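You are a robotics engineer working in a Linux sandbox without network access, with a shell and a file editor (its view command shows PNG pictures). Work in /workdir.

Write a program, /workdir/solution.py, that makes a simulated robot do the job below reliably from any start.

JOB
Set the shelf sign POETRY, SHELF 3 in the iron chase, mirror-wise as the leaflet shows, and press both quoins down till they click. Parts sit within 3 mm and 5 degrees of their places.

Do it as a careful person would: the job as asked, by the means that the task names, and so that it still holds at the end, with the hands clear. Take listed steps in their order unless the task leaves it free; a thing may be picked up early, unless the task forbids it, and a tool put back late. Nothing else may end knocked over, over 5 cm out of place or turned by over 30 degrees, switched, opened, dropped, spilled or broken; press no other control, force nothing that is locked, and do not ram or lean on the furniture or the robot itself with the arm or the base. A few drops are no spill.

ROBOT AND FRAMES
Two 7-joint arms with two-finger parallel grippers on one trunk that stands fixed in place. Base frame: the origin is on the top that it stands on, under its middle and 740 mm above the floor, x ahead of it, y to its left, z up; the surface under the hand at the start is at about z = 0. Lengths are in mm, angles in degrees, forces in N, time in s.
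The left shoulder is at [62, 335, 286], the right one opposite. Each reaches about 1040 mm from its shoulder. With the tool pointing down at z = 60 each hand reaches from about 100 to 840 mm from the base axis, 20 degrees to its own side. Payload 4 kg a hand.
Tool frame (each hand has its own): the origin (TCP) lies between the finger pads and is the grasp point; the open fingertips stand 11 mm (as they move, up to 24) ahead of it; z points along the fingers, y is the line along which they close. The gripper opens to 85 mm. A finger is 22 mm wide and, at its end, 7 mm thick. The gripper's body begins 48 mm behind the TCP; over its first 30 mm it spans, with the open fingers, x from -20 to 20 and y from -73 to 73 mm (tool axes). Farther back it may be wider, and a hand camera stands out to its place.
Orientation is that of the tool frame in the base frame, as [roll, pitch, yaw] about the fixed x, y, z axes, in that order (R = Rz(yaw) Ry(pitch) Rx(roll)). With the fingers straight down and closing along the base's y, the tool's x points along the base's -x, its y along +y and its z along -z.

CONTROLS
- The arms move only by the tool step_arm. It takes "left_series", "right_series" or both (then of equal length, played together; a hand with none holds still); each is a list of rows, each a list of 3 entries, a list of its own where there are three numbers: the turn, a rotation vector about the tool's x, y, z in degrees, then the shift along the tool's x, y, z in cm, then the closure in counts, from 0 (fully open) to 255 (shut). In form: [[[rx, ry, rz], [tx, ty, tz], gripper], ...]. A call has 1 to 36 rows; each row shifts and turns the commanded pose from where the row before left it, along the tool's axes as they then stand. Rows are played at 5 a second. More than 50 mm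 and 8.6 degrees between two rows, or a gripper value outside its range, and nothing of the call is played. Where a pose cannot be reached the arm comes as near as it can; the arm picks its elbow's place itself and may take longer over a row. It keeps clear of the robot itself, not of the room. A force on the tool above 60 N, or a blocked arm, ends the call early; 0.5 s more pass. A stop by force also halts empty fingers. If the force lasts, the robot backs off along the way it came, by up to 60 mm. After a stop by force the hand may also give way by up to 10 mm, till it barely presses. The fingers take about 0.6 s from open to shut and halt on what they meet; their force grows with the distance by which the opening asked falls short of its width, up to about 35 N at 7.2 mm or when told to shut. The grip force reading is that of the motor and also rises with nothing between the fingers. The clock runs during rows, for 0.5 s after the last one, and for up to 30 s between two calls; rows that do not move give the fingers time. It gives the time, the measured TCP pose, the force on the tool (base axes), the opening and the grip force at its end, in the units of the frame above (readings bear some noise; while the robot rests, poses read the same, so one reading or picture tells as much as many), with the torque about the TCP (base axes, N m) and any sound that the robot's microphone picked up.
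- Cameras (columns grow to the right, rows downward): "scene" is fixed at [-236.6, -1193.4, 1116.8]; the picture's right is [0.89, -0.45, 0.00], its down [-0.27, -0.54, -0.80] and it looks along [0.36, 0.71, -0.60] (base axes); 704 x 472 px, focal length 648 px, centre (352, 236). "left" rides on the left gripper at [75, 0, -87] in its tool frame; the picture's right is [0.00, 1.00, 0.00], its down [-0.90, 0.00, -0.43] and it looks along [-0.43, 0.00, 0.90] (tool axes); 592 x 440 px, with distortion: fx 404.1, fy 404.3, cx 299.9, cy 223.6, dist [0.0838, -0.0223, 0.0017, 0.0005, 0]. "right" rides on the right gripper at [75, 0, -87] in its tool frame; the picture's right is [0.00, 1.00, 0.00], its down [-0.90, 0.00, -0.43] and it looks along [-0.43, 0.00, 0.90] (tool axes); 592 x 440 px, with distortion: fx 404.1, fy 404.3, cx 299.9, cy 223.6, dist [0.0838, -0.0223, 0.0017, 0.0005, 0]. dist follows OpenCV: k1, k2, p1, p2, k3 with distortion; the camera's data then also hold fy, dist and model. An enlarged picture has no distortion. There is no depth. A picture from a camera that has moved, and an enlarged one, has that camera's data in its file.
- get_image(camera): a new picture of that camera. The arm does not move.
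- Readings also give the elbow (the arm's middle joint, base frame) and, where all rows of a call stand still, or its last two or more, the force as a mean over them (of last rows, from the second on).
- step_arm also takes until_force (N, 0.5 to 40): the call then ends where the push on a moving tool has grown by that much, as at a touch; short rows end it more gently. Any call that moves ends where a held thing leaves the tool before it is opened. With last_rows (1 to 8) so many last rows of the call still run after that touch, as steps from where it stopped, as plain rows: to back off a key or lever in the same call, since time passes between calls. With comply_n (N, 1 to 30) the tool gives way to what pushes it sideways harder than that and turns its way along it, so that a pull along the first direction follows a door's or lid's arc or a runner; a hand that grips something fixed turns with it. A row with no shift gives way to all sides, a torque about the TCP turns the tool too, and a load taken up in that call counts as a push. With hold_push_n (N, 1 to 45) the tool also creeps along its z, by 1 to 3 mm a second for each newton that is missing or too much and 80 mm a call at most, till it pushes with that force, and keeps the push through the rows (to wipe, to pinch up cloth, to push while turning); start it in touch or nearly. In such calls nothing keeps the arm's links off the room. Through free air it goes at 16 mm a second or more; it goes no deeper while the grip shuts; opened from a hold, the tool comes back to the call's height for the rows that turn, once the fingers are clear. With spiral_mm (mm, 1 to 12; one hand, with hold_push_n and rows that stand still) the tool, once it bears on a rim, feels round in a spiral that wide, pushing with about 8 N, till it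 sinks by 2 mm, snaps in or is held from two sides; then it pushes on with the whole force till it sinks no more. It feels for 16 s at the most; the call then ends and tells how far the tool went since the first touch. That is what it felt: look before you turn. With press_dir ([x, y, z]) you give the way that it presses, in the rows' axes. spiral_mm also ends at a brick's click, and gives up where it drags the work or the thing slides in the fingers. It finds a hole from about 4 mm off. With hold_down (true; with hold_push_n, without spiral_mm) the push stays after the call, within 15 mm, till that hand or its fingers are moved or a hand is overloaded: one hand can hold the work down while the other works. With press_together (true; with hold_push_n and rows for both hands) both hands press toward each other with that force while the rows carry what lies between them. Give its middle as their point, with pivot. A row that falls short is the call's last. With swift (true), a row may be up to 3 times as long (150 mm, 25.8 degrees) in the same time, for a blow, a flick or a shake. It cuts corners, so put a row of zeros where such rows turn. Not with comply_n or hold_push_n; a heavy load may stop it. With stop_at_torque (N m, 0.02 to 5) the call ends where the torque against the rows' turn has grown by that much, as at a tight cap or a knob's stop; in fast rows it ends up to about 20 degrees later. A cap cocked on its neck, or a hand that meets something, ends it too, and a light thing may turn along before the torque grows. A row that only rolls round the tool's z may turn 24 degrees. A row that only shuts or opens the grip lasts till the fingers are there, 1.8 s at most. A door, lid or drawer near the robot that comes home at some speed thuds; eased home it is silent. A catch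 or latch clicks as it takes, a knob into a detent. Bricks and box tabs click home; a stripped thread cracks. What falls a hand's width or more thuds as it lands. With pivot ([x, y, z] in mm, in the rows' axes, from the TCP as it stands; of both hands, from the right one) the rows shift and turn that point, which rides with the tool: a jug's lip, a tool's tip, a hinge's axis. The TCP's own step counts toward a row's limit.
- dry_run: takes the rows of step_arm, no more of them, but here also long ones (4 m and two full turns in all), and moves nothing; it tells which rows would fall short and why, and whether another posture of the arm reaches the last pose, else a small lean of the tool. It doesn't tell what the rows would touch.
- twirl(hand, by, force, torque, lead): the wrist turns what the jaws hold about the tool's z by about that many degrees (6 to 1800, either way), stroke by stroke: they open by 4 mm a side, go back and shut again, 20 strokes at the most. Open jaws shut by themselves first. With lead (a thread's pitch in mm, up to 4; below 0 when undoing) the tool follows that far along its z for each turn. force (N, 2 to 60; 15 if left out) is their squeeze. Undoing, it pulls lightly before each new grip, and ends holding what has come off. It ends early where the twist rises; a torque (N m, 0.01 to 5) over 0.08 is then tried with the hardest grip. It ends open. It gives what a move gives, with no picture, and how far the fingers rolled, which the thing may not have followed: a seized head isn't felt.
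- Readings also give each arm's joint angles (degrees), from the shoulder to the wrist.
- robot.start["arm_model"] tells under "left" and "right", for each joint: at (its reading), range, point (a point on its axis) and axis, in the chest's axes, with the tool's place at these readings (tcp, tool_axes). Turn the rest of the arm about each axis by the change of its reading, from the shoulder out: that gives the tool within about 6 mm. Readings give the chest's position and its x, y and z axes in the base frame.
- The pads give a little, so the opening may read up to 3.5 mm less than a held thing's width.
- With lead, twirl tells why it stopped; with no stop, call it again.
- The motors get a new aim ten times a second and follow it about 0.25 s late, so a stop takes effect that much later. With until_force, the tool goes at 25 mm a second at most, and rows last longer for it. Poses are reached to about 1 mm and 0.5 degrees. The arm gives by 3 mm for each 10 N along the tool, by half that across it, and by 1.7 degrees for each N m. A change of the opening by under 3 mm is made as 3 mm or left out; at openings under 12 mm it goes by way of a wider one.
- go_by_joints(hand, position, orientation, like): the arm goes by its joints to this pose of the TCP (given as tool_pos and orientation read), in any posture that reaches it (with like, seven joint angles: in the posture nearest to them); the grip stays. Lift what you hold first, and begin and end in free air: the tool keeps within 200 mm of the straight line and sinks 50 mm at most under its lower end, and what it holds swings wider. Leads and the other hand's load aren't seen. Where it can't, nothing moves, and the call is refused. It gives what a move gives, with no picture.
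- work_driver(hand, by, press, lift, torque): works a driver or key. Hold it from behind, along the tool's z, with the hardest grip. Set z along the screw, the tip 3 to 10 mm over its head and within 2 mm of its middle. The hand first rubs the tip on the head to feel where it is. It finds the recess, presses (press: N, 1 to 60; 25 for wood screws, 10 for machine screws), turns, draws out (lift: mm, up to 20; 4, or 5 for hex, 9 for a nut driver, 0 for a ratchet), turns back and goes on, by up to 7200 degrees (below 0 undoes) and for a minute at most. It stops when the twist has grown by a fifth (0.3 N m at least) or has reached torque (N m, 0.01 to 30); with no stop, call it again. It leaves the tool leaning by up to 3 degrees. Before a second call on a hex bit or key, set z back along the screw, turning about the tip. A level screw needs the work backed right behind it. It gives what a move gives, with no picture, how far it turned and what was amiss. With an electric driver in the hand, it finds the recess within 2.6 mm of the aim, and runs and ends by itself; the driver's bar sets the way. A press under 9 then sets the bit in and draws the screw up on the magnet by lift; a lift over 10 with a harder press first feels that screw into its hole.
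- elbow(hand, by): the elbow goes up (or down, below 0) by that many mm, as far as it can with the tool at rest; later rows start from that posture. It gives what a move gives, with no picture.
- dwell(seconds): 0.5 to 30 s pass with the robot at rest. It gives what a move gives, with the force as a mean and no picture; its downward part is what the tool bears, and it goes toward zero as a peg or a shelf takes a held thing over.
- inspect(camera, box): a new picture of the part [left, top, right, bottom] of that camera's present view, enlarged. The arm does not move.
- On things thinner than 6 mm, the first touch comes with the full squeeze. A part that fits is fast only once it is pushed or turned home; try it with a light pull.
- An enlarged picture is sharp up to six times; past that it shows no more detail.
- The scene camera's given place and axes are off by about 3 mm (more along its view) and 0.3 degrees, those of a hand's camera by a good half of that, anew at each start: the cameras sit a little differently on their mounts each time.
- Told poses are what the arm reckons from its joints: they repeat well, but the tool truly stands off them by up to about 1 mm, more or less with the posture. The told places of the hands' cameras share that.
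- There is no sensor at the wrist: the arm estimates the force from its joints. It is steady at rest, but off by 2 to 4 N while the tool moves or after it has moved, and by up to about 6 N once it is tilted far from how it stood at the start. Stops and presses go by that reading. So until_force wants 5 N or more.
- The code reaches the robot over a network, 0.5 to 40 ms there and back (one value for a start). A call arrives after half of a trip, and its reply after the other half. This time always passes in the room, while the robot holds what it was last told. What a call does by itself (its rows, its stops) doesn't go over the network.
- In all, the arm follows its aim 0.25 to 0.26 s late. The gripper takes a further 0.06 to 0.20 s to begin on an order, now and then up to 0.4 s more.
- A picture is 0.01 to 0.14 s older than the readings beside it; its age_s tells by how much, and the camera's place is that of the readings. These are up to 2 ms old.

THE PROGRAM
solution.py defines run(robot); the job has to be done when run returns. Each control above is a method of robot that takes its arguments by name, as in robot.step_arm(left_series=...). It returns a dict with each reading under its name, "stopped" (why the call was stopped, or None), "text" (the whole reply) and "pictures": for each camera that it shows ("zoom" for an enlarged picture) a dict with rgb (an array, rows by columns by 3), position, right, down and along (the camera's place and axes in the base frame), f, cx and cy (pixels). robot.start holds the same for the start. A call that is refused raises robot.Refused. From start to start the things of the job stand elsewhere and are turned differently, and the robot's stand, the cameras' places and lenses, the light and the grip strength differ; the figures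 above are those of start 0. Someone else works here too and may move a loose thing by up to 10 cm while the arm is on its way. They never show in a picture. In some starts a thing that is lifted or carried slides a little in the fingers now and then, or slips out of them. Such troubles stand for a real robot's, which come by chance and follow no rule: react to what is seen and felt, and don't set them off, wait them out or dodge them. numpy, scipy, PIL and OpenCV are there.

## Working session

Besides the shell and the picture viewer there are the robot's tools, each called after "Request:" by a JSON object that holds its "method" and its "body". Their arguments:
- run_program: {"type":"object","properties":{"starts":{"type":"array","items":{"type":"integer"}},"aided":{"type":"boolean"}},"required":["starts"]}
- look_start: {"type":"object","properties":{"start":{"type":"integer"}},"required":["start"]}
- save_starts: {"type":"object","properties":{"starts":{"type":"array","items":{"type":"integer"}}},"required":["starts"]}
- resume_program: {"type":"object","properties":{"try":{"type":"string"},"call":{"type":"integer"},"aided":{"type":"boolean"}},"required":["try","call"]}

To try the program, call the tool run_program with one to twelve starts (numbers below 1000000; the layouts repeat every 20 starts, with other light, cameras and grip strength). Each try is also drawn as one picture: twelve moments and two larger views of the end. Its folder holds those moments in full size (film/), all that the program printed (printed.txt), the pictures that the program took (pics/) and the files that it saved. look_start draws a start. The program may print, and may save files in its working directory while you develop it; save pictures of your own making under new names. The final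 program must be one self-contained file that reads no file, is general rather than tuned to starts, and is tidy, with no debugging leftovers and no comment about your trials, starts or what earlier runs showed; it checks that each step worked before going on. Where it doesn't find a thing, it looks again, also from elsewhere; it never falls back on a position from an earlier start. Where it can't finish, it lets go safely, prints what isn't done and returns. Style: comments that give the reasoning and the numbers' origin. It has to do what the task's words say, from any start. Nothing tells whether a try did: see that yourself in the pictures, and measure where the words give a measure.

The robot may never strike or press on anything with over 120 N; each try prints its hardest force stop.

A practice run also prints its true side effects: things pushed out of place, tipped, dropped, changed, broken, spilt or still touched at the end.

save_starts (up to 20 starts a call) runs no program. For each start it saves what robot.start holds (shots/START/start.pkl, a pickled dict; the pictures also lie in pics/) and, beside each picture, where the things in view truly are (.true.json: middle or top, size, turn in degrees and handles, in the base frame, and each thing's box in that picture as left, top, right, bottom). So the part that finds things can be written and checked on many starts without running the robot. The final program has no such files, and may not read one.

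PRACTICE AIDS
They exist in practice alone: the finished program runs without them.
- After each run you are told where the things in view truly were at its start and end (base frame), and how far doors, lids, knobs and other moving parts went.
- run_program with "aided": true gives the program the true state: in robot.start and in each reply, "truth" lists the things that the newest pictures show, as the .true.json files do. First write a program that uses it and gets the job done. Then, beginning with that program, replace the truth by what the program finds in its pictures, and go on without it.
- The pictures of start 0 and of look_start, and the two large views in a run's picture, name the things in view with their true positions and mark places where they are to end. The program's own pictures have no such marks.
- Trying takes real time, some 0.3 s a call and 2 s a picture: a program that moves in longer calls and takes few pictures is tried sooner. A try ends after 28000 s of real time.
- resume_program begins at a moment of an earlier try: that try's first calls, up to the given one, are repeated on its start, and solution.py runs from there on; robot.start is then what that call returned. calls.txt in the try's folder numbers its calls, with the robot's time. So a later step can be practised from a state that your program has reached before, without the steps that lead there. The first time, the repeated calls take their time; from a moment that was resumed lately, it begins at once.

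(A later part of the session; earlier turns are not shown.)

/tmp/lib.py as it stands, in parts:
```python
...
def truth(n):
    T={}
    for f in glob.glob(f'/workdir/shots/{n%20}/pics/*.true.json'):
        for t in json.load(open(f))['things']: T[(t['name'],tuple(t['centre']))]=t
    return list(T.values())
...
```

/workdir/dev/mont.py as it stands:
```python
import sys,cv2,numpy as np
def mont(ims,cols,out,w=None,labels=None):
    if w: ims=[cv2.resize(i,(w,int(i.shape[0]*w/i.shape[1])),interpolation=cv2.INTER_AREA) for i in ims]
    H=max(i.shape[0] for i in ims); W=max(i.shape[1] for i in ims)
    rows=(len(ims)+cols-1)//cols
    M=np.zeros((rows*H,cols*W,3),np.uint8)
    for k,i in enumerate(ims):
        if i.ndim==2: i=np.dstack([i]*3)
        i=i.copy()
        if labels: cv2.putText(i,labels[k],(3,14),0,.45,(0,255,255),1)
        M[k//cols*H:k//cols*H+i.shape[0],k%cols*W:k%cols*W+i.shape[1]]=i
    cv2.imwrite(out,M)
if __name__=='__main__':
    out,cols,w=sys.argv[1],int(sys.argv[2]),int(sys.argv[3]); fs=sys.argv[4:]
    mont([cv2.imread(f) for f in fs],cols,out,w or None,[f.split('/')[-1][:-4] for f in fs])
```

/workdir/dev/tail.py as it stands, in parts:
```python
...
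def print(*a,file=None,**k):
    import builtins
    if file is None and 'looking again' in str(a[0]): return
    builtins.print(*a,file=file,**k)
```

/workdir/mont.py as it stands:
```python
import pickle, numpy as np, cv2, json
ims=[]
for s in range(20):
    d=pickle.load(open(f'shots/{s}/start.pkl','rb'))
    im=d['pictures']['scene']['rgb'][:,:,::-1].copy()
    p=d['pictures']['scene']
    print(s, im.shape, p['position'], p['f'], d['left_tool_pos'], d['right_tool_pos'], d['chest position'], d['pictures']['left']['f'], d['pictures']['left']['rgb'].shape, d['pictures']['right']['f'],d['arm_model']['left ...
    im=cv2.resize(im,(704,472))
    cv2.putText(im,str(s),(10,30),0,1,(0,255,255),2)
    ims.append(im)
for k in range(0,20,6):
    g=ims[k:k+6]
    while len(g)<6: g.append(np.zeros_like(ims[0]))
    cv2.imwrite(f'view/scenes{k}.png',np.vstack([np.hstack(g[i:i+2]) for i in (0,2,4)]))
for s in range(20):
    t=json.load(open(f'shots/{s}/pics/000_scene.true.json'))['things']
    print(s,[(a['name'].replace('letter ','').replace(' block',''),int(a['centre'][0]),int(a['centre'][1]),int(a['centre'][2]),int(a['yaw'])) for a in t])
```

View /workdir/view/a.png

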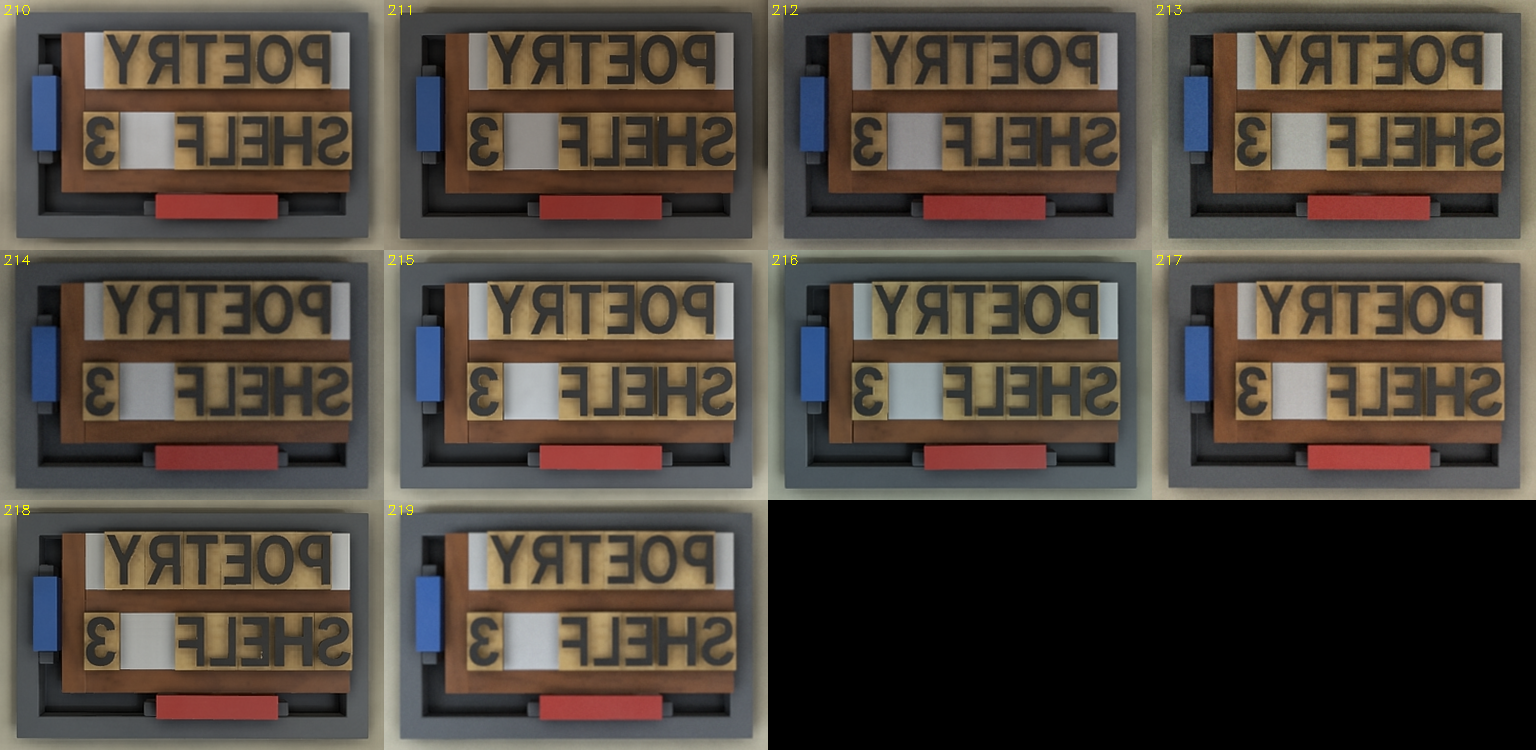

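Request:
{"method": "run_program", "body": {"starts": [220,221,222,223,224,225,226,227,228,229]}}

```text
start 220: the program ran to its end; ended at 686 s after 551 calls; force stops 0; side effects: none; picture: runs/042_start220/film.png
truly, at the start (base frame, mm): iron chase middle [365.0, 130.0, 8.0], turned -90.0 degrees; narrow quad middle [153.0, 169.0, 9.0], turned 36.0 degrees; letter p block middle [201.0, -149.0, 12.0], turned -122.0 degrees; letter o block middle [149.0, 113.0, 12.0], turned 93.0 degrees; letter e block middle [616.0, 404.0, 12.0], turned 86.0 degrees; letter t block middle [249.0, 217.0, 12.0], turned -47.0 degrees; letter r block middle [391.0, -201.0, 18.0], turned 149.0 degrees; letter y block middle [472.0, -232.0, 18.0], turned 132.0 degrees; narrow quad middle [347.0, -337.0, 9.0], turned 157.0 degrees; long reglet middle [487.0, 105.0, 9.0], turned -94.0 degrees; letter s block middle [592.0, -138.0, 12.0], turned -76.0 degrees; letter h block middle [534.0, 329.0, 12.0], turned -173.0 degrees; letter e block middle [276.0, 362.0, 12.0], turned 168.0 degrees; letter l block middle [201.0, 279.0, 12.0], turned -17.0 degrees; letter f block middle [348.0, 597.0, 12.0], turned -57.0 degrees; word space block middle [485.0, 238.0, 9.0], turned -165.0 degrees
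truly, at the end (base frame, mm): iron chase middle [365.0, 130.0, 8.0], turned -90.0 degrees; narrow quad middle [404.0, 188.0, 13.0], turned 90.0 degrees; letter p block middle [404.0, 58.0, 16.0], turned -90.0 degrees; letter o block middle [404.0, 81.0, 16.0], turned 90.0 degrees; letter e block middle [356.0, 93.0, 16.0], turned -90.0 degrees; letter t block middle [404.0, 124.0, 16.0], turned -90.0 degrees; letter r block middle [404.0, 147.0, 16.0], turned -90.0 degrees; letter y block middle [404.0, 170.0, 16.0], turned -90.0 degrees; narrow quad middle [404.0, 41.0, 13.0], turned -90.0 degrees; long reglet middle [380.0, 115.0, 13.0], turned -90.0 degrees; letter s block middle [356.0, 47.0, 16.0], turned -90.0 degrees; letter h block middle [356.0, 71.0, 16.0], turned -90.0 degrees; letter e block middle [404.0, 104.0, 16.0], turned -90.0 degrees; letter l block middle [356.0, 112.0, 16.0], turned -90.0 degrees; letter f block middle [356.0, 131.0, 16.0], turned -90.0 degrees; word space block middle [356.0, 157.0, 13.0], turned 90.0 degrees

start 221: the program ran to its end; ended at 756 s after 597 calls; force stops 0; side effects: none; picture: runs/042_start221/film.png
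truly, at the start (base frame, mm): iron chase middle [382.0, -33.0, 8.0], turned -85.0 degrees; narrow quad middle [543.0, 288.0, 9.0], turned -159.0 degrees; letter p block middle [264.0, -411.0, 12.0], turned 40.0 degrees; letter o block middle [173.0, -291.0, 12.0], turned 81.0 degrees; letter e block middle [215.0, 162.0, 12.0], turned 93.0 degrees; letter t block middle [531.0, -175.0, 12.0], turned -178.0 degrees; letter r block middle [305.0, -349.0, 12.0], turned -1.0 degrees; letter y block middle [447.0, -380.0, 18.0], turned -40.0 degrees; narrow quad middle [539.0, -342.0, 9.0], turned 51.0 degrees; long reglet middle [165.0, -8.0, 9.0], turned -167.0 degrees; letter s block middle [234.0, -323.0, 12.0], turned 163.0 degrees; letter h block middle [360.0, 462.0, 12.0], turned 134.0 degrees; letter e block middle [512.0, 117.0, 12.0], turned -143.0 degrees; letter l block middle [434.0, 190.0, 18.0], turned -16.0 degrees; letter f block middle [254.0, 413.0, 12.0], turned 100.0 degrees; word space block middle [260.0, 66.0, 9.0], turned 66.0 degrees
truly, at the end (base frame, mm): iron chase middle [383.0, -33.0, 8.0], turned -85.0 degrees; narrow quad middle [416.0, 28.0, 13.0], turned 95.0 degrees; letter p block middle [428.0, -101.0, 16.0], turned -85.0 degrees; letter o block middle [426.0, -78.0, 16.0], turned 95.0 degrees; letter e block middle [424.0, -56.0, 16.0], turned -85.0 degrees; letter t block middle [422.0, -35.0, 16.0], turned -85.0 degrees; letter r block middle [420.0, -13.0, 16.0], turned -85.0 degrees; letter y block middle [418.0, 10.0, 16.0], turned -85.0 degrees; narrow quad middle [429.0, -118.0, 13.0], turned 95.0 degrees; long reglet middle [351.0, -51.0, 13.0], turned -85.0 degrees; letter s block middle [381.0, -117.0, 16.0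], turned -85.0 degrees; letter h block middle [379.0, -93.0, 16.0], turned -85.0 degrees; letter e block middle [377.0, -71.0, 16.0], turned -85.0 degrees; letter l block middle [375.0, -52.0, 16.0], turned -85.0 degrees; letter f block middle [373.0, -33.0, 16.0], turned -85.0 degrees; word space block middle [371.0, -7.0, 13.0], turned -85.0 degrees

start 222: the program ran to its end; ended at 664 s after 544 calls; force stops 0; side effects: none; picture: runs/042_start222/film.png
truly, at the start (base frame, mm): iron chase middle [375.0, 86.0, 8.0], turned -95.0 degrees; narrow quad middle [640.0, 378.0, 9.0], turned -11.0 degrees; letter p block middle [258.0, -179.0, 12.0], turned 42.0 degrees; letter o block middle [462.0, -276.0, 18.0], turned 8.0 degrees; letter e block middle [522.0, 204.0, 12.0], turned 147.0 degrees; letter t block middle [313.0, -195.0, 12.0], turned 71.0 degrees; letter r block middle [245.0, -31.0, 12.0], turned 134.0 degrees; letter y block middle [249.0, 61.0, 12.0], turned 175.0 degrees; narrow quad middle [192.0, -283.0, 9.0], turned 138.0 degrees; long reglet middle [495.0, 85.0, 9.0], turned -89.0 degrees; letter s block middle [575.0, -262.0, 12.0], turned -154.0 degrees; letter h block middle [298.0, 536.0, 12.0], turned -167.0 degrees; letter e block middle [197.0, 336.0, 12.0], turned 163.0 degrees; letter l block middle [382.0, 424.0, 18.0], turned -54.0 degrees; letter f block middle [444.0, 377.0, 18.0], turned -111.0 degrees; word space block middle [144.0, 217.0, 9.0], turned 143.0 degrees
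truly, at the end (base frame, mm): iron chase middle [375.0, 86.0, 8.0], turned -95.0 degrees; narrow quad middle [419.0, 141.0, 13.0], turned -95.0 degrees; letter p block middle [407.0, 11.0, 16.0], turned -95.0 degrees; letter o block middle [409.0, 34.0, 16.0], turned 85.0 degrees; letter e block middle [363.0, 50.0, 16.0], turned -95.0 degrees; letter t block middle [413.0, 77.0, 16.0], turned -95.0 degrees; letter r block middle [415.0, 99.0, 16.0], turned -95.0 degrees; letter y block middle [418.0, 123.0, 16.0], turned -95.0 degrees; narrow quad middle [406.0, -6.0, 13.0], turned 85.0 degrees; long reglet middle [388.0, 70.0, 13.0], turned -95.0 degrees; letter s block middle [358.0, 4.0, 16.0], turned -95.0 degrees; letter h block middle [361.0, 28.0, 16.0], turned -95.0 degrees; letter e block middle [411.0, 56.0, 16.0], turned -95.0 degrees; letter l block middle [364.0, 69.0, 16.0], turned -95.0 degrees; letter f block middle [366.0, 88.0, 16.0], turned -95.0 degrees; word space block middle [368.0, 114.0, 13.0], turned -95.0 degrees

start 223: the program ran to its end; ended at 648 s after 567 calls; force stops 0; side effects: none; picture: runs/042_start223/film.png
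truly, at the start (base frame, mm): iron chase middle [365.0, 30.0, 8.0], turned -90.0 degrees; narrow quad middle [202.0, 152.0, 9.0], turned 30.0 degrees; letter p block middle [171.0, -219.0, 12.0], turned -82.0 degrees; letter o block middle [517.0, -426.0, 12.0], turned -168.0 degrees; letter e block middle [309.0, 331.0, 12.0], turned 55.0 degrees; letter t block middle [257.0, -321.0, 12.0], turned -112.0 degrees; letter r block middle [475.0, -311.0, 18.0], turned 136.0 degrees; letter y block middle [488.0, -154.0, 18.0], turned 167.0 degrees; narrow quad middle [410.0, -171.0, 15.0], turned 96.0 degrees; long reglet middle [472.0, 78.0, 9.0], turned -90.0 degrees; letter s block middle [472.0, -73.0, 12.0], turned 146.0 degrees; letter h block middle [544.0, 345.0, 12.0], turned 103.0 degrees; letter e block middle [459.0, 325.0, 18.0], turned -74.0 degrees; letter l block middle [406.0, 365.0, 18.0], turned -104.0 degrees; letter f block middle [332.0, 167.0, 12.0], turned 118.0 degrees; word space block middle [260.0, 262.0, 9.0], turned -155.0 degrees
truly, at the end (base frame, mm): iron chase middle [365.0, 30.0, 8.0], turned -90.0 degrees; narrow quad middle [404.0, 89.0, 13.0], turned 90.0 degrees; letter p block middle [404.0, -42.0, 16.0], turned -90.0 degrees; letter o block middle [404.0, -19.0, 16.0], turned -90.0 degrees; letter e block middle [404.0, 4.0, 16.0], turned -90.0 degrees; letter t block middle [404.0, 24.0, 16.0], turned -90.0 degrees; letter r block middle [404.0, 47.0, 16.0], turned -90.0 degrees; letter y block middle [404.0, 70.0, 16.0], turned -90.0 degrees; narrow quad middle [404.0, -59.0, 13.0], turned 90.0 degrees; long reglet middle [380.0, 15.0, 13.0], turned -90.0 degrees; letter s block middle [356.0, -54.0, 16.0], turned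 -90.0 degrees; letter h block middle [356.0, -30.0, 16.0], turned -90.0 degrees; letter e block middle [356.0, -7.0, 16.0], turned -90.0 degrees; letter l block middle [356.0, 12.0, 16.0], turned -90.0 degrees; letter f block middle [356.0, 31.0, 16.0], turned -90.0 degrees; word space block middle [356.0, 57.0, 13.0], turned -90.0 degrees

start 224: the program ran to its end; ended at 786 s after 648 calls; force stops 0; side effects: none; picture: runs/042_start224/film.png
truly, at the start (base frame, mm): iron chase middle [366.0, -13.0, 8.0], turned -90.0 degrees; narrow quad middle [228.0, 185.0, 9.0], turned -158.0 degrees; letter p block middle [555.0, -326.0, 12.0], turned -162.0 degrees; letter o block middle [526.0, -103.0, 12.0], turned -99.0 degrees; letter e block middle [529.0, 170.0, 12.0], turned 47.0 degrees; letter t block middle [258.0, -211.0, 12.0], turned 12.0 degrees; letter r block middle [563.0, -268.0, 12.0], turned 73.0 degrees; letter y block middle [301.0, -296.0, 12.0], turned 25.0 degrees; narrow quad middle [152.0, -306.0, 9.0], turned -19.0 degrees; long reglet middle [478.0, -12.0, 9.0], turned -91.0 degrees; letter s block middle [618.0, -342.0, 12.0], turned -75.0 degrees; letter h block middle [462.0, 434.0, 12.0], turned -117.0 degrees; letter e block middle [234.0, 84.0, 12.0], turned 101.0 degrees; letter l block middle [197.0, 259.0, 12.0], turned -174.0 degrees; letter f block middle [172.0, 202.0, 12.0], turned -140.0 degrees; word space block middle [182.0, -90.0, 9.0], turned 164.0 degrees
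truly, at the end (base frame, mm): iron chase middle [366.0, -13.0, 8.0], turned -90.0 degrees; narrow quad middle [405.0, -102.0, 13.0], turned -90.0 degrees; letter p block middle [405.0, -85.0, 16.0], turned -90.0 degrees; letter o block middle [405.0, -62.0, 16.0], turned -90.0 degrees; letter e block middle [357.0, -50.0, 16.0], turned -90.0 degrees; letter t block middle [405.0, -19.0, 16.0], turned -90.0 degrees; letter r block middle [405.0, 4.0, 16.0], turned -90.0 degrees; letter y block middle [405.0, 27.0, 16.0], turned -90.0 degrees; narrow quad middle [405.0, 45.0, 13.0], turned -90.0 degrees; long reglet middle [381.0, -28.0, 13.0], turned -90.0 degrees; letter s block middle [357.0, -97.0, 16.0], turned -90.0 degrees; letter h block middle [357.0, -73.0, 16.0], turned -90.0 degrees; letter e block middle [405.0, -40.0, 16.0], turned -90.0 degrees; letter l block middle [357.0, -31.0, 16.0], turned -90.0 degrees; letter f block middle [357.0, -12.0, 16.0], turned -90.0 degrees; word space block middle [357.0, 14.0, 13.0], turned 90.0 degrees
the fingers did not close on the quad; looking again
the left hand stopped: stopped in row 9 (left hand): the held thing left the tool; the commanded pose is now the measured one; looking again
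the left hand stopped: stopped in row 1 (left hand): the held thing left the tool; the commanded pose is now the measured one; looking again

start 225: the program ran to its end; ended at 720 s after 574 calls; force stops 0; side effects: none; picture: runs/042_start225/film.png
truly, at the start (base frame, mm): iron chase middle [340.0, -82.0, 8.0], turned -100.0 degrees; narrow quad middle [156.0, -22.0, 9.0], turned 5.0 degrees; letter p block middle [468.0, -189.0, 12.0], turned 77.0 degrees; letter o block middle [523.0, -218.0, 12.0], turned -17.0 degrees; letter e block middle [98.0, -41.0, 12.0], turned 150.0 degrees; letter t block middle [390.0, -328.0, 18.0], turned -60.0 degrees; letter r block middle [233.0, -470.0, 12.0], turned 139.0 degrees; letter y block middle [623.0, -341.0, 12.0], turned 25.0 degrees; narrow quad middle [270.0, -291.0, 9.0], turned 54.0 degrees; long reglet middle [465.0, -55.0, 9.0], turned -82.0 degrees; letter s block middle [525.0, -329.0, 12.0], turned 84.0 degrees; letter h block middle [318.0, 379.0, 12.0], turned 37.0 degrees; letter e block middle [242.0, 92.0, 12.0], turned 38.0 degrees; letter l block middle [337.0, 272.0, 12.0], turned -172.0 degrees; letter f block middle [453.0, 164.0, 18.0], turned 105.0 degrees; word space block middle [296.0, 109.0, 9.0], turned 6.0 degrees
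truly, at the end (base frame, mm): iron chase middle [340.0, -82.0, 8.0], turned -100.0 degrees; narrow quad middle [388.0, -32.0, 13.0], turned 80.0 degrees; letter p block middle [366.0, -160.0, 16.0], turned -100.0 degrees; letter o block middle [370.0, -137.0, 16.0], turned 80.0 degrees; letter e block middle [324.0, -117.0, 16.0], turned -100.0 degrees; letter t block middle [377.0, -95.0, 16.0], turned -100.0 degrees; letter r block middle [381.0, -73.0, 16.0], turned -100.0 degrees; letter y block middle [385.0, -49.0, 16.0], turned -100.0 degrees; narrow quad middle [363.0, -176.0, 13.0], turned 80.0 degrees; long reglet middle [352.0, -100.0, 13.0], turned -100.0 degrees; letter s block middle [316.0, -163.0, 16.0], turned -100.0 degrees; letter h block middle [321.0, -139.0, 16.0], turned -100.0 degrees; letter e block middle [374.0, -115.0, 16.0], turned -100.0 degrees; letter l block middle [328.0, -98.0, 16.0], turned -100.0 degrees; letter f block middle [331.0, -80.0, 16.0], turned -100.0 degrees; word space block middle [336.0, -54.0, 13.0], turned -100.0 degrees

start 226: the program ran to its end; ended at 923 s after 787 calls; force stops 0; side effects: none; picture: runs/042_start226/film.png
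truly, at the start (base frame, mm): iron chase middle [296.0, 18.0, 8.0], turned -88.0 degrees; narrow quad middle [333.0, 156.0, 9.0], turned -115.0 degrees; letter p block middle [393.0, -337.0, 18.0], turned 44.0 degrees; letter o block middle [479.0, -428.0, 12.0], turned 79.0 degrees; letter e block middle [381.0, 354.0, 18.0], turned -9.0 degrees; letter t block middle [44.0, -113.0, 12.0], turned 43.0 degrees; letter r block middle [219.0, -184.0, 12.0], turned 55.0 degrees; letter y block middle [411.0, -423.0, 12.0], turned 105.0 degrees; narrow quad middle [514.0, -324.0, 9.0], turned -45.0 degrees; long reglet middle [424.0, 11.0, 9.0], turned 81.0 degrees; letter s block middle [222.0, -378.0, 12.0], turned -34.0 degrees; letter h block middle [455.0, 125.0, 12.0], turned 81.0 degrees; letter e block middle [263.0, 193.0, 12.0], turned 127.0 degrees; letter l block middle [182.0, 226.0, 12.0], turned -61.0 degrees; letter f block middle [165.0, 73.0, 12.0], turned 31.0 degrees; word space block middle [249.0, 457.0, 9.0], turned -38.0 degrees
truly, at the end (base frame, mm): iron chase middle [296.0, 18.0, 8.0], turned -88.0 degrees; narrow quad middle [338.0, -70.0, 13.0], turned -88.0 degrees; letter p block middle [337.0, -53.0, 16.0], turned -88.0 degrees; letter o block middle [337.0, -30.0, 16.0], turned -88.0 degrees; letter e block middle [336.0, -7.0, 16.0], turned -88.0 degrees; letter t block middle [335.0, 13.0, 16.0], turned -88.0 degrees; letter r block middle [335.0, 36.0, 16.0], turned -88.0 degrees; letter y block middle [334.0, 59.0, 16.0], turned -88.0 degrees; narrow quad middle [333.0, 77.0, 13.0], turned 92.0 degrees; long reglet middle [312.0, 3.0, 13.0], turned 92.0 degrees; letter s block middle [290.0, -66.0, 16.0], turned -88.0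 degrees; letter h block middle [289.0, -42.0, 16.0], turned -88.0 degrees; letter e block middle [288.0, -19.0, 16.0], turned -88.0 degrees; letter l block middle [288.0, 0.0, 16.0], turned -88.0 degrees; letter f block middle [287.0, 18.0, 16.0], turned -88.0 degrees; word space block middle [286.0, 44.0, 13.0], turned -88.0 degrees
the right hand stopped: stopped in row 10 (right hand): the held thing left the tool; the commanded pose is now the measured one; looking again
the right hand stopped: stopped in row 1 (right hand): the held thing left the tool; the commanded pose is now the measured one; looking again
the red quoin is not where it was; looking again

start 227: the program ran to its end; ended at 801 s after 593 calls; force stops 0; side effects: none; picture: runs/042_start227/film.png
truly, at the start (base frame, mm): iron chase middle [326.0, 81.0, 8.0], turned -91.0 degrees; narrow quad middle [356.0, 398.0, 15.0], turned -148.0 degrees; letter o block middle [572.0, -208.0, 12.0], turned 7.0 degrees; letter e block middle [199.0, 482.0, 12.0], turned -113.0 degrees; letter t block middle [54.0, 108.0, 12.0], turned 106.0 degrees; letter r block middle [179.0, -73.0, 12.0], turned 119.0 degrees; letter y block middle [515.0, -178.0, 12.0], turned 82.0 degrees; narrow quad middle [403.0, -298.0, 15.0], turned -114.0 degrees; long reglet middle [429.0, 106.0, 9.0], turned -86.0 degrees; letter s block middle [180.0, -152.0, 12.0], turned 40.0 degrees; letter h block middle [159.0, 343.0, 12.0], turned -160.0 degrees; letter e block middle [298.0, 540.0, 12.0], turned 125.0 degrees; letter l block middle [513.0, 397.0, 12.0], turned 111.0 degrees; letter f block middle [243.0, 425.0, 12.0], turned -2.0 degrees; word space block middle [206.0, 121.0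, 9.0], turned -156.0 degrees; figure three block middle [448.0, -377.0, 12.0], turned -124.0 degrees
truly, at the end (base frame, mm): iron chase middle [326.0, 81.0, 8.0], turned -91.0 degrees; narrow quad middle [366.0, 139.0, 13.0], turned -91.0 degrees; letter p block middle [364.0, 9.0, 16.0], turned -91.0 degrees; letter o block middle [364.0, 32.0, 16.0], turned 89.0 degrees; letter e block middle [316.0, 45.0, 16.0], turned -91.0 degrees; letter t block middle [365.0, 75.0, 16.0], turned -91.0 degrees; letter r block middle [365.0, 97.0, 16.0], turned -91.0 degrees; letter y block middle [366.0, 121.0, 16.0], turned -91.0 degrees; narrow quad middle [363.0, -8.0, 13.0], turned -91.0 degrees; long reglet middle [341.0, 66.0, 13.0], turned -91.0 degrees; letter s block middle [315.0, -2.0, 16.0], turned -91.0 degrees; letter h block middle [316.0, 22.0, 16.0], turned -91.0 degrees; letter e block middle [364.0, 54.0, 16.0], turned -91.0 degrees; letter l block middle [317.0, 64.0, 16.0], turned -91.0 degrees; letter f block middle [317.0, 82.0, 16.0], turned -91.0 degrees; word space block middle [317.0, 108.0, 13.0], turned -91.0 degrees

start 228: the program ran to its end; ended at 785 s after 643 calls; force stops 0; side effects: none; picture: runs/042_start228/film.png
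truly, at the start (base frame, mm): iron chase middle [379.0, -48.0, 8.0], turned -88.0 degrees; narrow quad middle [406.0, 256.0, 15.0], turned -28.0 degrees; letter p block middle [271.0, -62.0, 12.0], turned -129.0 degrees; letter o block middle [537.0, -297.0, 12.0], turned -4.0 degrees; letter e block middle [527.0, 37.0, 12.0], turned -54.0 degrees; letter t block middle [355.0, -363.0, 18.0], turned -137.0 degrees; letter r block middle [569.0, -387.0, 12.0], turned -101.0 degrees; letter y block middle [175.0, -295.0, 12.0], turned 92.0 degrees; narrow quad middle [634.0, -345.0, 9.0], turned 169.0 degrees; long reglet middle [489.0, -88.0, 9.0], turned -86.0 degrees; letter s block middle [262.0, -471.0, 12.0], turned -161.0 degrees; letter h block middle [204.0, 136.0, 12.0], turned -132.0 degrees; letter e block middle [540.0, 320.0, 12.0], turned 174.0 degrees; letter l block middle [336.0, 384.0, 12.0], turned -130.0 degrees; letter f block middle [218.0, 193.0, 12.0], turned -163.0 degrees; word space block middle [256.0, 22.0, 9.0], turned -133.0 degrees
truly, at the end (base frame, mm): iron chase middle [379.0, -48.0, 8.0], turned -88.0 degrees; narrow quad middle [420.0, -136.0, 13.0], turned -88.0 degrees; letter p block middle [420.0, -119.0, 16.0], turned -88.0 degrees; letter o block middle [419.0, -96.0, 16.0], turned 92.0 degrees; letter e block middle [418.0, -74.0, 16.0], turned -88.0 degrees; letter t block middle [418.0, -53.0, 16.0], turned -88.0 degrees; letter r block middle [417.0, -30.0, 16.0], turned -88.0 degrees; letter y block middle [416.0, -7.0, 16.0], turned -88.0 degrees; narrow quad middle [416.0, 11.0, 13.0], turned 92.0 degrees; long reglet middle [394.0, -63.0, 13.0], turned -88.0 degrees; letter s block middle [372.0, -132.0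, 16.0], turned -88.0 degrees; letter h block middle [371.0, -108.0, 16.0], turned -88.0 degrees; letter e block middle [371.0, -85.0, 16.0], turned -88.0 degrees; letter l block middle [370.0, -67.0, 16.0], turned -88.0 degrees; letter f block middle [370.0, -48.0, 16.0], turned -88.0 degrees; word space block middle [369.0, -22.0, 13.0], turned -88.0 degrees
the right hand stopped: stopped in row 30 (right hand): the arm was blocked (hand on something outside); the commanded pose is now the measured one; looking again
the right hand stopped: stopped in row 26 (right hand): the arm was blocked (hand on something outside); the commanded pose is now the measured one; looking again

start 229: the program ran to its end; ended at 732 s after 578 calls; force stops 0; side effects: none; picture: runs/042_start229/film.png
truly, at the start (base frame, mm): iron chase middle [377.0, 7.0, 8.0], turned -85.0 degrees; narrow quad middle [411.0, 472.0, 9.0], turned -41.0 degrees; letter p block middle [387.0, -318.0, 18.0], turned -65.0 degrees; letter o block middle [286.0, -412.0, 12.0], turned -119.0 degrees; letter e block middle [430.0, 181.0, 18.0], turned 9.0 degrees; letter t block middle [300.0, -245.0, 12.0], turned 75.0 degrees; letter r block middle [260.0, -137.0, 12.0], turned -141.0 degrees; letter y block middle [104.0, -61.0, 12.0], turned -110.0 degrees; narrow quad middle [469.0, -288.0, 15.0], turned -121.0 degrees; long reglet middle [491.0, -25.0, 9.0], turned -90.0 degrees; letter s block middle [203.0, -199.0, 12.0], turned 170.0 degrees; letter h block middle [537.0, 167.0, 12.0], turned 37.0 degrees; letter e block middle [251.0, 182.0, 12.0], turned 24.0 degrees; letter l block middle [442.0, 275.0, 18.0], turned 107.0 degrees; letter f block middle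 [102.0, 150.0, 12.0], turned 119.0 degrees; word space block middle [191.0, 28.0, 9.0], turned 85.0 degrees
truly, at the end (base frame, mm): iron chase middle [378.0, 7.0, 8.0], turned -85.0 degrees; narrow quad middle [424.0, -78.0, 13.0], turned -85.0 degrees; letter p block middle [422.0, -61.0, 16.0], turned -85.0 degrees; letter o block middle [420.0, -38.0, 16.0], turned -85.0 degrees; letter e block middle [418.0, -16.0, 16.0], turned -85.0 degrees; letter t block middle [417.0, 5.0, 16.0], turned -85.0 degrees; letter r block middle [415.0, 27.0, 16.0], turned -85.0 degrees; letter y block middle [413.0, 51.0, 16.0], turned -85.0 degrees; narrow quad middle [411.0, 69.0, 13.0], turned -85.0 degrees; long reglet middle [393.0, -7.0, 13.0], turned -85.0 degrees; letter s block middle [375.0, -77.0, 16.0], turned -85.0 degrees; letter h block middle [373.0, -53.0, 16.0], turned -85.0 degrees; letter e block middle [371.0, -30.0, 16.0], turned -85.0 degrees; letter l block middle [370.0, -11.0, 16.0], turned -85.0 degrees; letter f block middle [368.0, 7.0, 16.0], turned -85.0 degrees; word space block middle [366.0, 33.0, 13.0], turned 95.0 degrees
```

View /workdir/view/a.png

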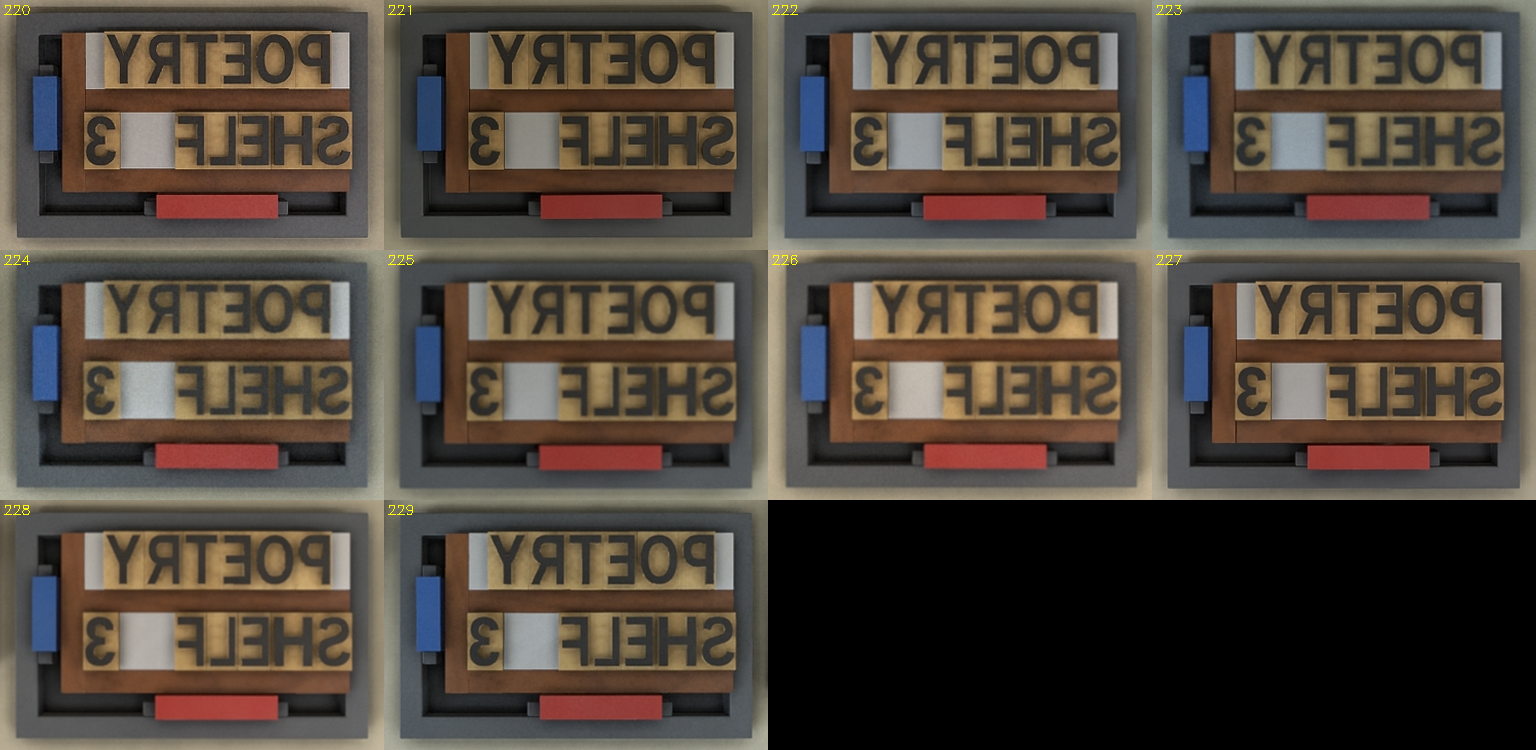

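View /workdir/runs/042_start228/film.png

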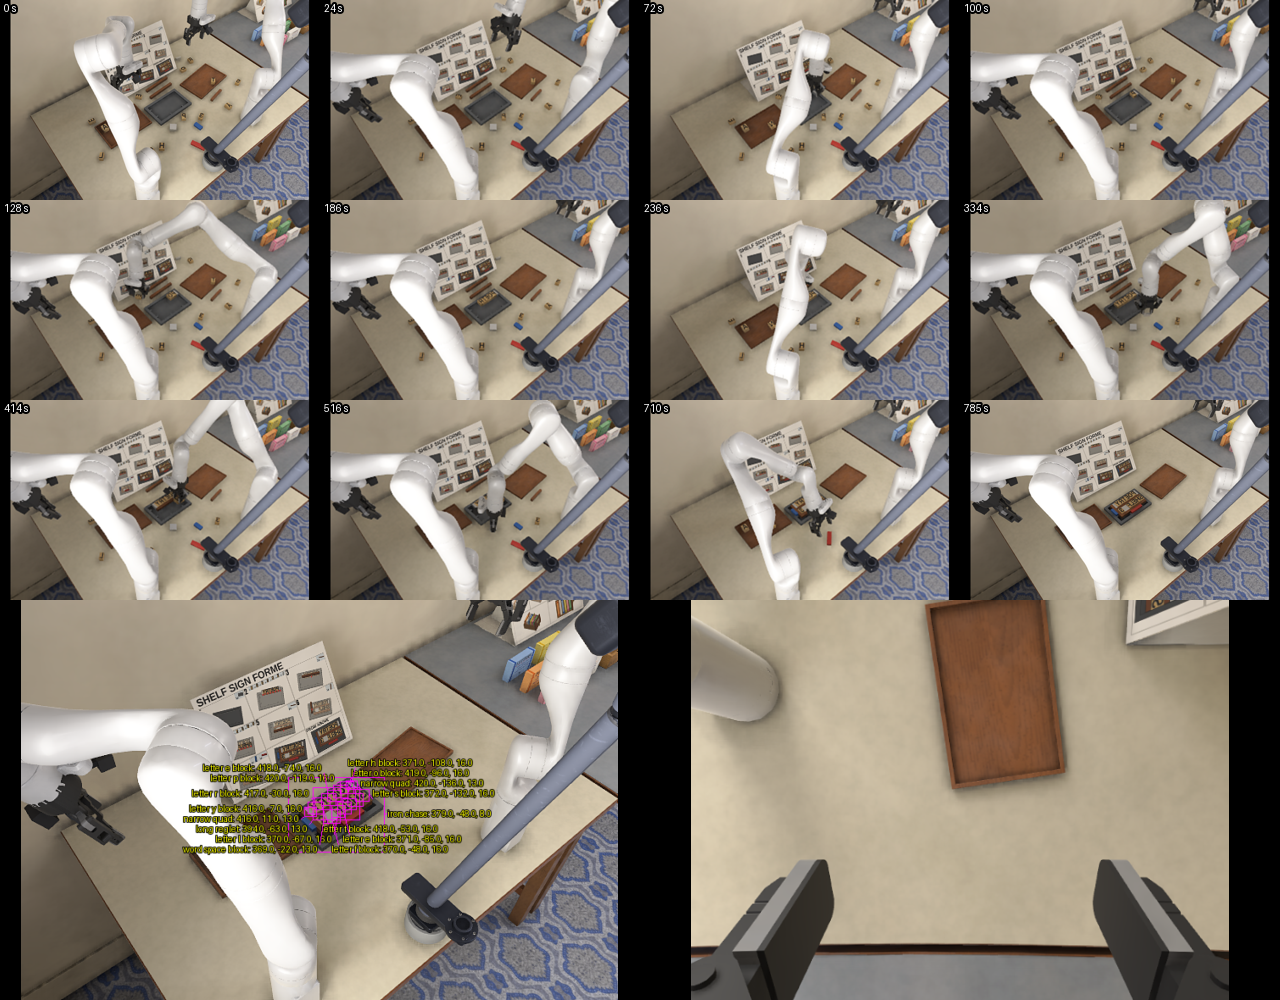

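```bash
cd /workdir; cat > solution.py <<'EOF'
def run(robot):
    print(robot.start['text'])
    robot.get_image(camera='scene'); robot.get_image(camera='right'); robot.get_image(camera='left')
EOF
cat src/40_things.py | sed -n 60,164p; python3 - <<'EOF'
import sys; sys.path.insert(0,'dev')
from lib import *
for t in truth(228): print(t['name'],t['centre'],t.get('yaw'),t.get('size'))
EOF
```

```text
                self.alike.append(spin(Z, 180))
        elif self.is_quoin:
            foot, top = self.vertices[0::2], self.vertices[1::2]
            self.vertices = np.vstack([top, foot + LEAD_IN[1] * Z,
                                       foot - LEAD_IN[0] * np.sign(foot) * (X + Y)])
            self.alike.append(spin(Z, 180))
            self.rests.append(spin(X, 180))
        else:
            self.alike += [spin(axis, 180) for axis in (Z, X, Y)]
        # Short edges get as many points as middling ones: they fix length and bevel.
        self.outline = Outline(solid_edges(self.vertices) + ink, 1.5 if ink else 5, least=8)


KINDS = {kind.name: kind for kind in [
    *(Kind(name, 'wood', (width, 34, 23)) for name, width in LETTER_WIDTHS.items()),
    Kind('quad', 'grey', (12, 34, 17)),
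    Kind('word space', 'grey', (33, 34, 17)),
    Kind('long reglet', 'brown', (158.8, 14, 17)),
    Kind('short reglet', 'brown', (95.7, 14, 17)),
    Kind('blue quoin', 'blue', (43.7, 15, 20.8)),
    Kind('red quoin', 'red', (71.6, 15, 20.8))]}
LUMP = Kind('something', 'wood', (34, 34, 34))     # seen, but not recognised


class Part:
    def __init__(self, kind, pose):
        self.kind, self.pose = kind, pose
        self.examined = False       # only a close look tells bevels, and S from its reverse
        self.has_fallen = False     # then its pose is too unsure to set it straight away
        self.pushes = 0             # how often it was pushed home, or down, in the chase

    @property
    def place(self):
        return self.pose[:3, 3]

    @property
    def box(self):
        return self.pose, self.kind.size

    @property
    def is_flat(self):
        return np.abs(self.pose[2, :3]).max() > .999

    @property
    def is_upright(self):
        return any(self.pose[2, :3] @ axes[:, 2] > .999 for axes in self.kind.alike)

    @property
    def top(self):
        return corners(self.box)[:, 2].max()

    def strays_from(self, pose):
        """How far its farthest corner is from where it would be at that pose."""
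        return min(np.linalg.norm(corners((self.pose @ frame(axes=axes), self.kind.size))
                                  - corners((pose, self.kind.size)), axis=1).max()
                   for axes in self.kind.alike)


class Fixture:
    """A large thing that stays where it is; its origin lies on the table."""

    def __init__(self, size, edges, boxes, floor=0.):
        self.size, self.boxes, self.floor = np.array(size, float), boxes, floor
        self.outline = Outline(edges, 4, least=6)

    def covers(self, pose, points, margin=0.):
        local = carry(np.linalg.inv(pose), points)[..., :2]
        return (np.abs(local) < self.size / 2 + margin).all(-1)


def open_box(size, wall, floor, height, lugs=()):
    x, y = np.array(size) / 2
    boxes = [box_between((-x, -y, 0), (x, y, floor))]
    for side in (-1, 1):
        boxes += [box_between((side * x, -y, 0), (side * (x - wall), y, height)),
                  box_between((-x, side * y, 0), (x, side * (y - wall), height))]
    edges = solid_edges(corners(box_between((-x, -y, 0), (x, y, height))))
    edges += ring(rectangle(2 * (x - wall), 2 * (y - wall)), height)
    for middle in lugs:
        boxes.append((frame((*middle, height / 2)), np.array([8.6, 8.6, height])))
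        edges += ring(np.add(rectangle(8.6, 8.6), middle), height)
    return Fixture(size, edges, boxes, floor)


RIM = 15.                                   # the top of the chase's walls and lugs
RIGHT_WALL, FAR_WALL = 94.6, 55.6           # their inner faces, from the chase's middle
CHASE = open_box((217, 139), 13.9, 4, RIM,
                 lugs=[(-25.6, -51.3), (55.2, -51.3), (-90.3, -19.6), (-90.3, 33.2)])
TRAY = open_box((244, 155), 6, 6, 12)


def leaflet():
    """An A3 sheet that leans back by 28 degrees on an easel; the origin is on its foot."""
    lean = frame(axes=spin(Y, 28))
    sheet = carry(lean, [(0, y, z) for y, z in ((210, 297), (210, 2), (-210, 2), (-210, 297))])
    edges = [(a, b, -lean[:3, 0], -lean[:3, 0], False) for a, b in zip(sheet, sheet[1:])]
    boxes = moved(lean, [box_between((0, -211, 0), (8, 211, 300))])
    return Fixture((0, 420), edges, boxes + [box_between((10, -211, 0), (195, 211, 6))])


LEAFLET = leaflet()

# What stands on the table of the robot itself: two arm pedestals and a camera mast.
ROBOT_BOXES = [*(box_between((20, side * 290, 0), (102, side * 372, 330)) for side in (-1, 1)),
               box_between((-42, -38, 0), (36, 38, 130))]
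iron chase [379.0, -48.0, 8.0] -88.0 [217.0, 139.0, 15.0]
narrow quad [406.0, 256.0, 15.0] -28.0 [12.0, 34.0, 17.0]
letter p block [271.0, -63.0, 12.0] -129.0 [22.0, 34.0, 23.0]
letter o block [537.0, -297.0, 12.0] -4.0 [25.0, 34.0, 23.0]
letter e block [527.0, 36.0, 12.0] -54.0 [20.0, 34.0, 23.0]
letter t block [355.0, -363.0, 18.0] -137.0 [22.0, 34.0, 23.0]
letter r block [569.0, -387.0, 12.0] -101.0 [23.0, 34.0, 23.0]
letter y block [175.0, -295.0, 12.0] 92.0 [24.0, 34.0, 23.0]
narrow quad [634.0, -345.0, 9.0] 169.0 [12.0, 34.0, 17.0]
long reglet [489.0, -88.0, 9.0] -86.0 [159.0, 14.0, 17.0]
letter s block [261.0, -471.0, 12.0] -161.0 [22.0, 34.0, 23.0]
letter h block [204.0, 136.0, 12.0] -132.0 [26.0, 34.0, 23.0]
letter e block [540.0, 320.0, 12.0] 174.0 [20.0, 34.0, 23.0]
letter l block [337.0, 384.0, 12.0] -130.0 [18.0, 34.0, 23.0]
letter f block [218.0, 193.0, 12.0] -163.0 [19.0, 34.0, 23.0]
word space block [256.0, 21.0, 9.0] -133.0 [33.0, 34.0, 17.0]
```

Request:
{"method": "resume_program", "body": {"try": "042_start228", "call": 204}}

```text
start 228: the program ran to its end; ended at 258 s after 3 calls; force stops 0; side effects: none; picture: runs/043_start228/film.png
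truly, at the start (base frame, mm): iron chase middle [379.0, -48.0, 8.0], turned -88.0 degrees; narrow quad middle [406.0, 256.0, 15.0], turned -28.0 degrees; letter p block middle [271.0, -62.0, 12.0], turned -129.0 degrees; letter o block middle [537.0, -297.0, 12.0], turned -4.0 degrees; letter e block middle [527.0, 37.0, 12.0], turned -54.0 degrees; letter t block middle [355.0, -363.0, 18.0], turned -137.0 degrees; letter r block middle [569.0, -387.0, 12.0], turned -101.0 degrees; letter y block middle [175.0, -295.0, 12.0], turned 92.0 degrees; narrow quad middle [634.0, -345.0, 9.0], turned 169.0 degrees; long reglet middle [489.0, -88.0, 9.0], turned -86.0 degrees; letter s block middle [262.0, -471.0, 12.0], turned -161.0 degrees; letter h block middle [204.0, 136.0, 12.0], turned -132.0 degrees; letter e block middle [540.0, 320.0, 12.0], turned 174.0 degrees; letter l block middle [336.0, 384.0, 12.0], turned -130.0 degrees; letter f block middle [218.0, 193.0, 12.0], turned -163.0 degrees; word space block middle [256.0, 22.0, 9.0], turned -133.0 degrees
truly, at the end (base frame, mm): iron chase middle [379.0, -48.0, 8.0], turned -88.0 degrees; narrow quad middle [420.0, -136.0, 13.0], turned -88.0 degrees; letter p block middle [419.0, -119.0, 16.0], turned -88.0 degrees; letter o block middle [419.0, -96.0, 16.0], turned 92.0 degrees; letter e block middle [418.0, -74.0, 16.0], turned -88.0 degrees; letter t block middle [418.0, -53.0, 16.0], turned -88.0 degrees; letter r block middle [417.0, -30.0, 16.0], turned -88.0 degrees; letter y block middle [416.0, -7.0, 16.0], turned -89.0 degrees; narrow quad middle [634.0, -345.0, 9.0], turned 169.0 degrees; long reglet middle [489.0, -88.0, 9.0], turned -86.0 degrees; letter s block middle [262.0, -471.0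, 12.0], turned -161.0 degrees; letter h block middle [204.0, 136.0, 12.0], turned -132.0 degrees; letter e block middle [540.0, 320.0, 12.0], turned 174.0 degrees; letter l block middle [336.0, 384.0, 12.0], turned -130.0 degrees; word space block middle [256.0, 22.0, 9.0], turned -133.0 degrees; figure three block middle [144.0, -179.0, 12.0], turned -145.0 degrees
time_s: 257.9
left_tool_pos: [360.7, 490.2, 409.8]
left_orientation: [180.0, -21.9, -90.1]
left_contact_force: [-0.1, -1.9, 0.0]
left_torque: [0.31, -0.12, -0.05]
left_opening: 40.0
left_grasp_force: 0.0
left_joint angles: [-51.2, 13.4, -11.5, 76.7, -14.5, 104.1, 128.0]
left_elbow: [116.1, 408.0, 694.9]
right_tool_pos: [638.6, -347.8, 89.3]
right_orientation: [179.6, 23.6, -11.6]
right_contact_force: [-0.7, -1.2, -1.0]
right_torque: [0.33, -0.12, -0.02]
right_opening: 50.0
right_grasp_force: 0.0
right_joint angles: [1.2, 69.4, 19.3, 32.8, -18.9, 103.2, -2.3]
right_elbow: [455.2, -327.0, 432.0]
right joints allow a turn about the tool's z of: [180.0, -190.0]
the right wrist leant on something, up to 120 N
chest position: [0.0, 0.0, 285.8]
chest axes: [[1.0, 0.0003, 0.0], [-0.0003, 1.0, 0.0], [0.0, 0.0, 1.0]]
hardest press of base, trunk or arm so far: 117 N
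stops so far: 1
stopped in row 30 (right hand): the arm was blocked (hand on something outside); the commanded pose is now the measured one
```

```bash
cd /workdir; cp dev/final_b.py solution.py; grep -l -i -E "leant|hardest press|blocked" runs/*/log.txt runs/*/printed.txt; grep -h -i -E "leant|hardest press|blocked" runs/*/log.txt | cut -c1-260 | head -20; ls runs/043_start228/pics; python3 - <<'EOF'
import sys,glob; sys.path.insert(0,'dev')
import cv2
from mont import mont
fs=sorted(glob.glob('runs/043_start228/pics/*.png'))[-3:]
mont([cv2.resize(cv2.imread(f),(704,500)) for f in fs]+[cv2.resize(cv2.imread(sorted(glob.glob('runs/043_start228/film/*'))[-3]),(704,500))],2,'view/a.png',labels=[f[-14:] for f in fs]+['film'])
EOF
```

```text
runs/042_start228/printed.txt
runs/043_start228/printed.txt
235_scene.json
235_scene.png
236_right.json
236_right.png
237_left.json
237_left.png
```

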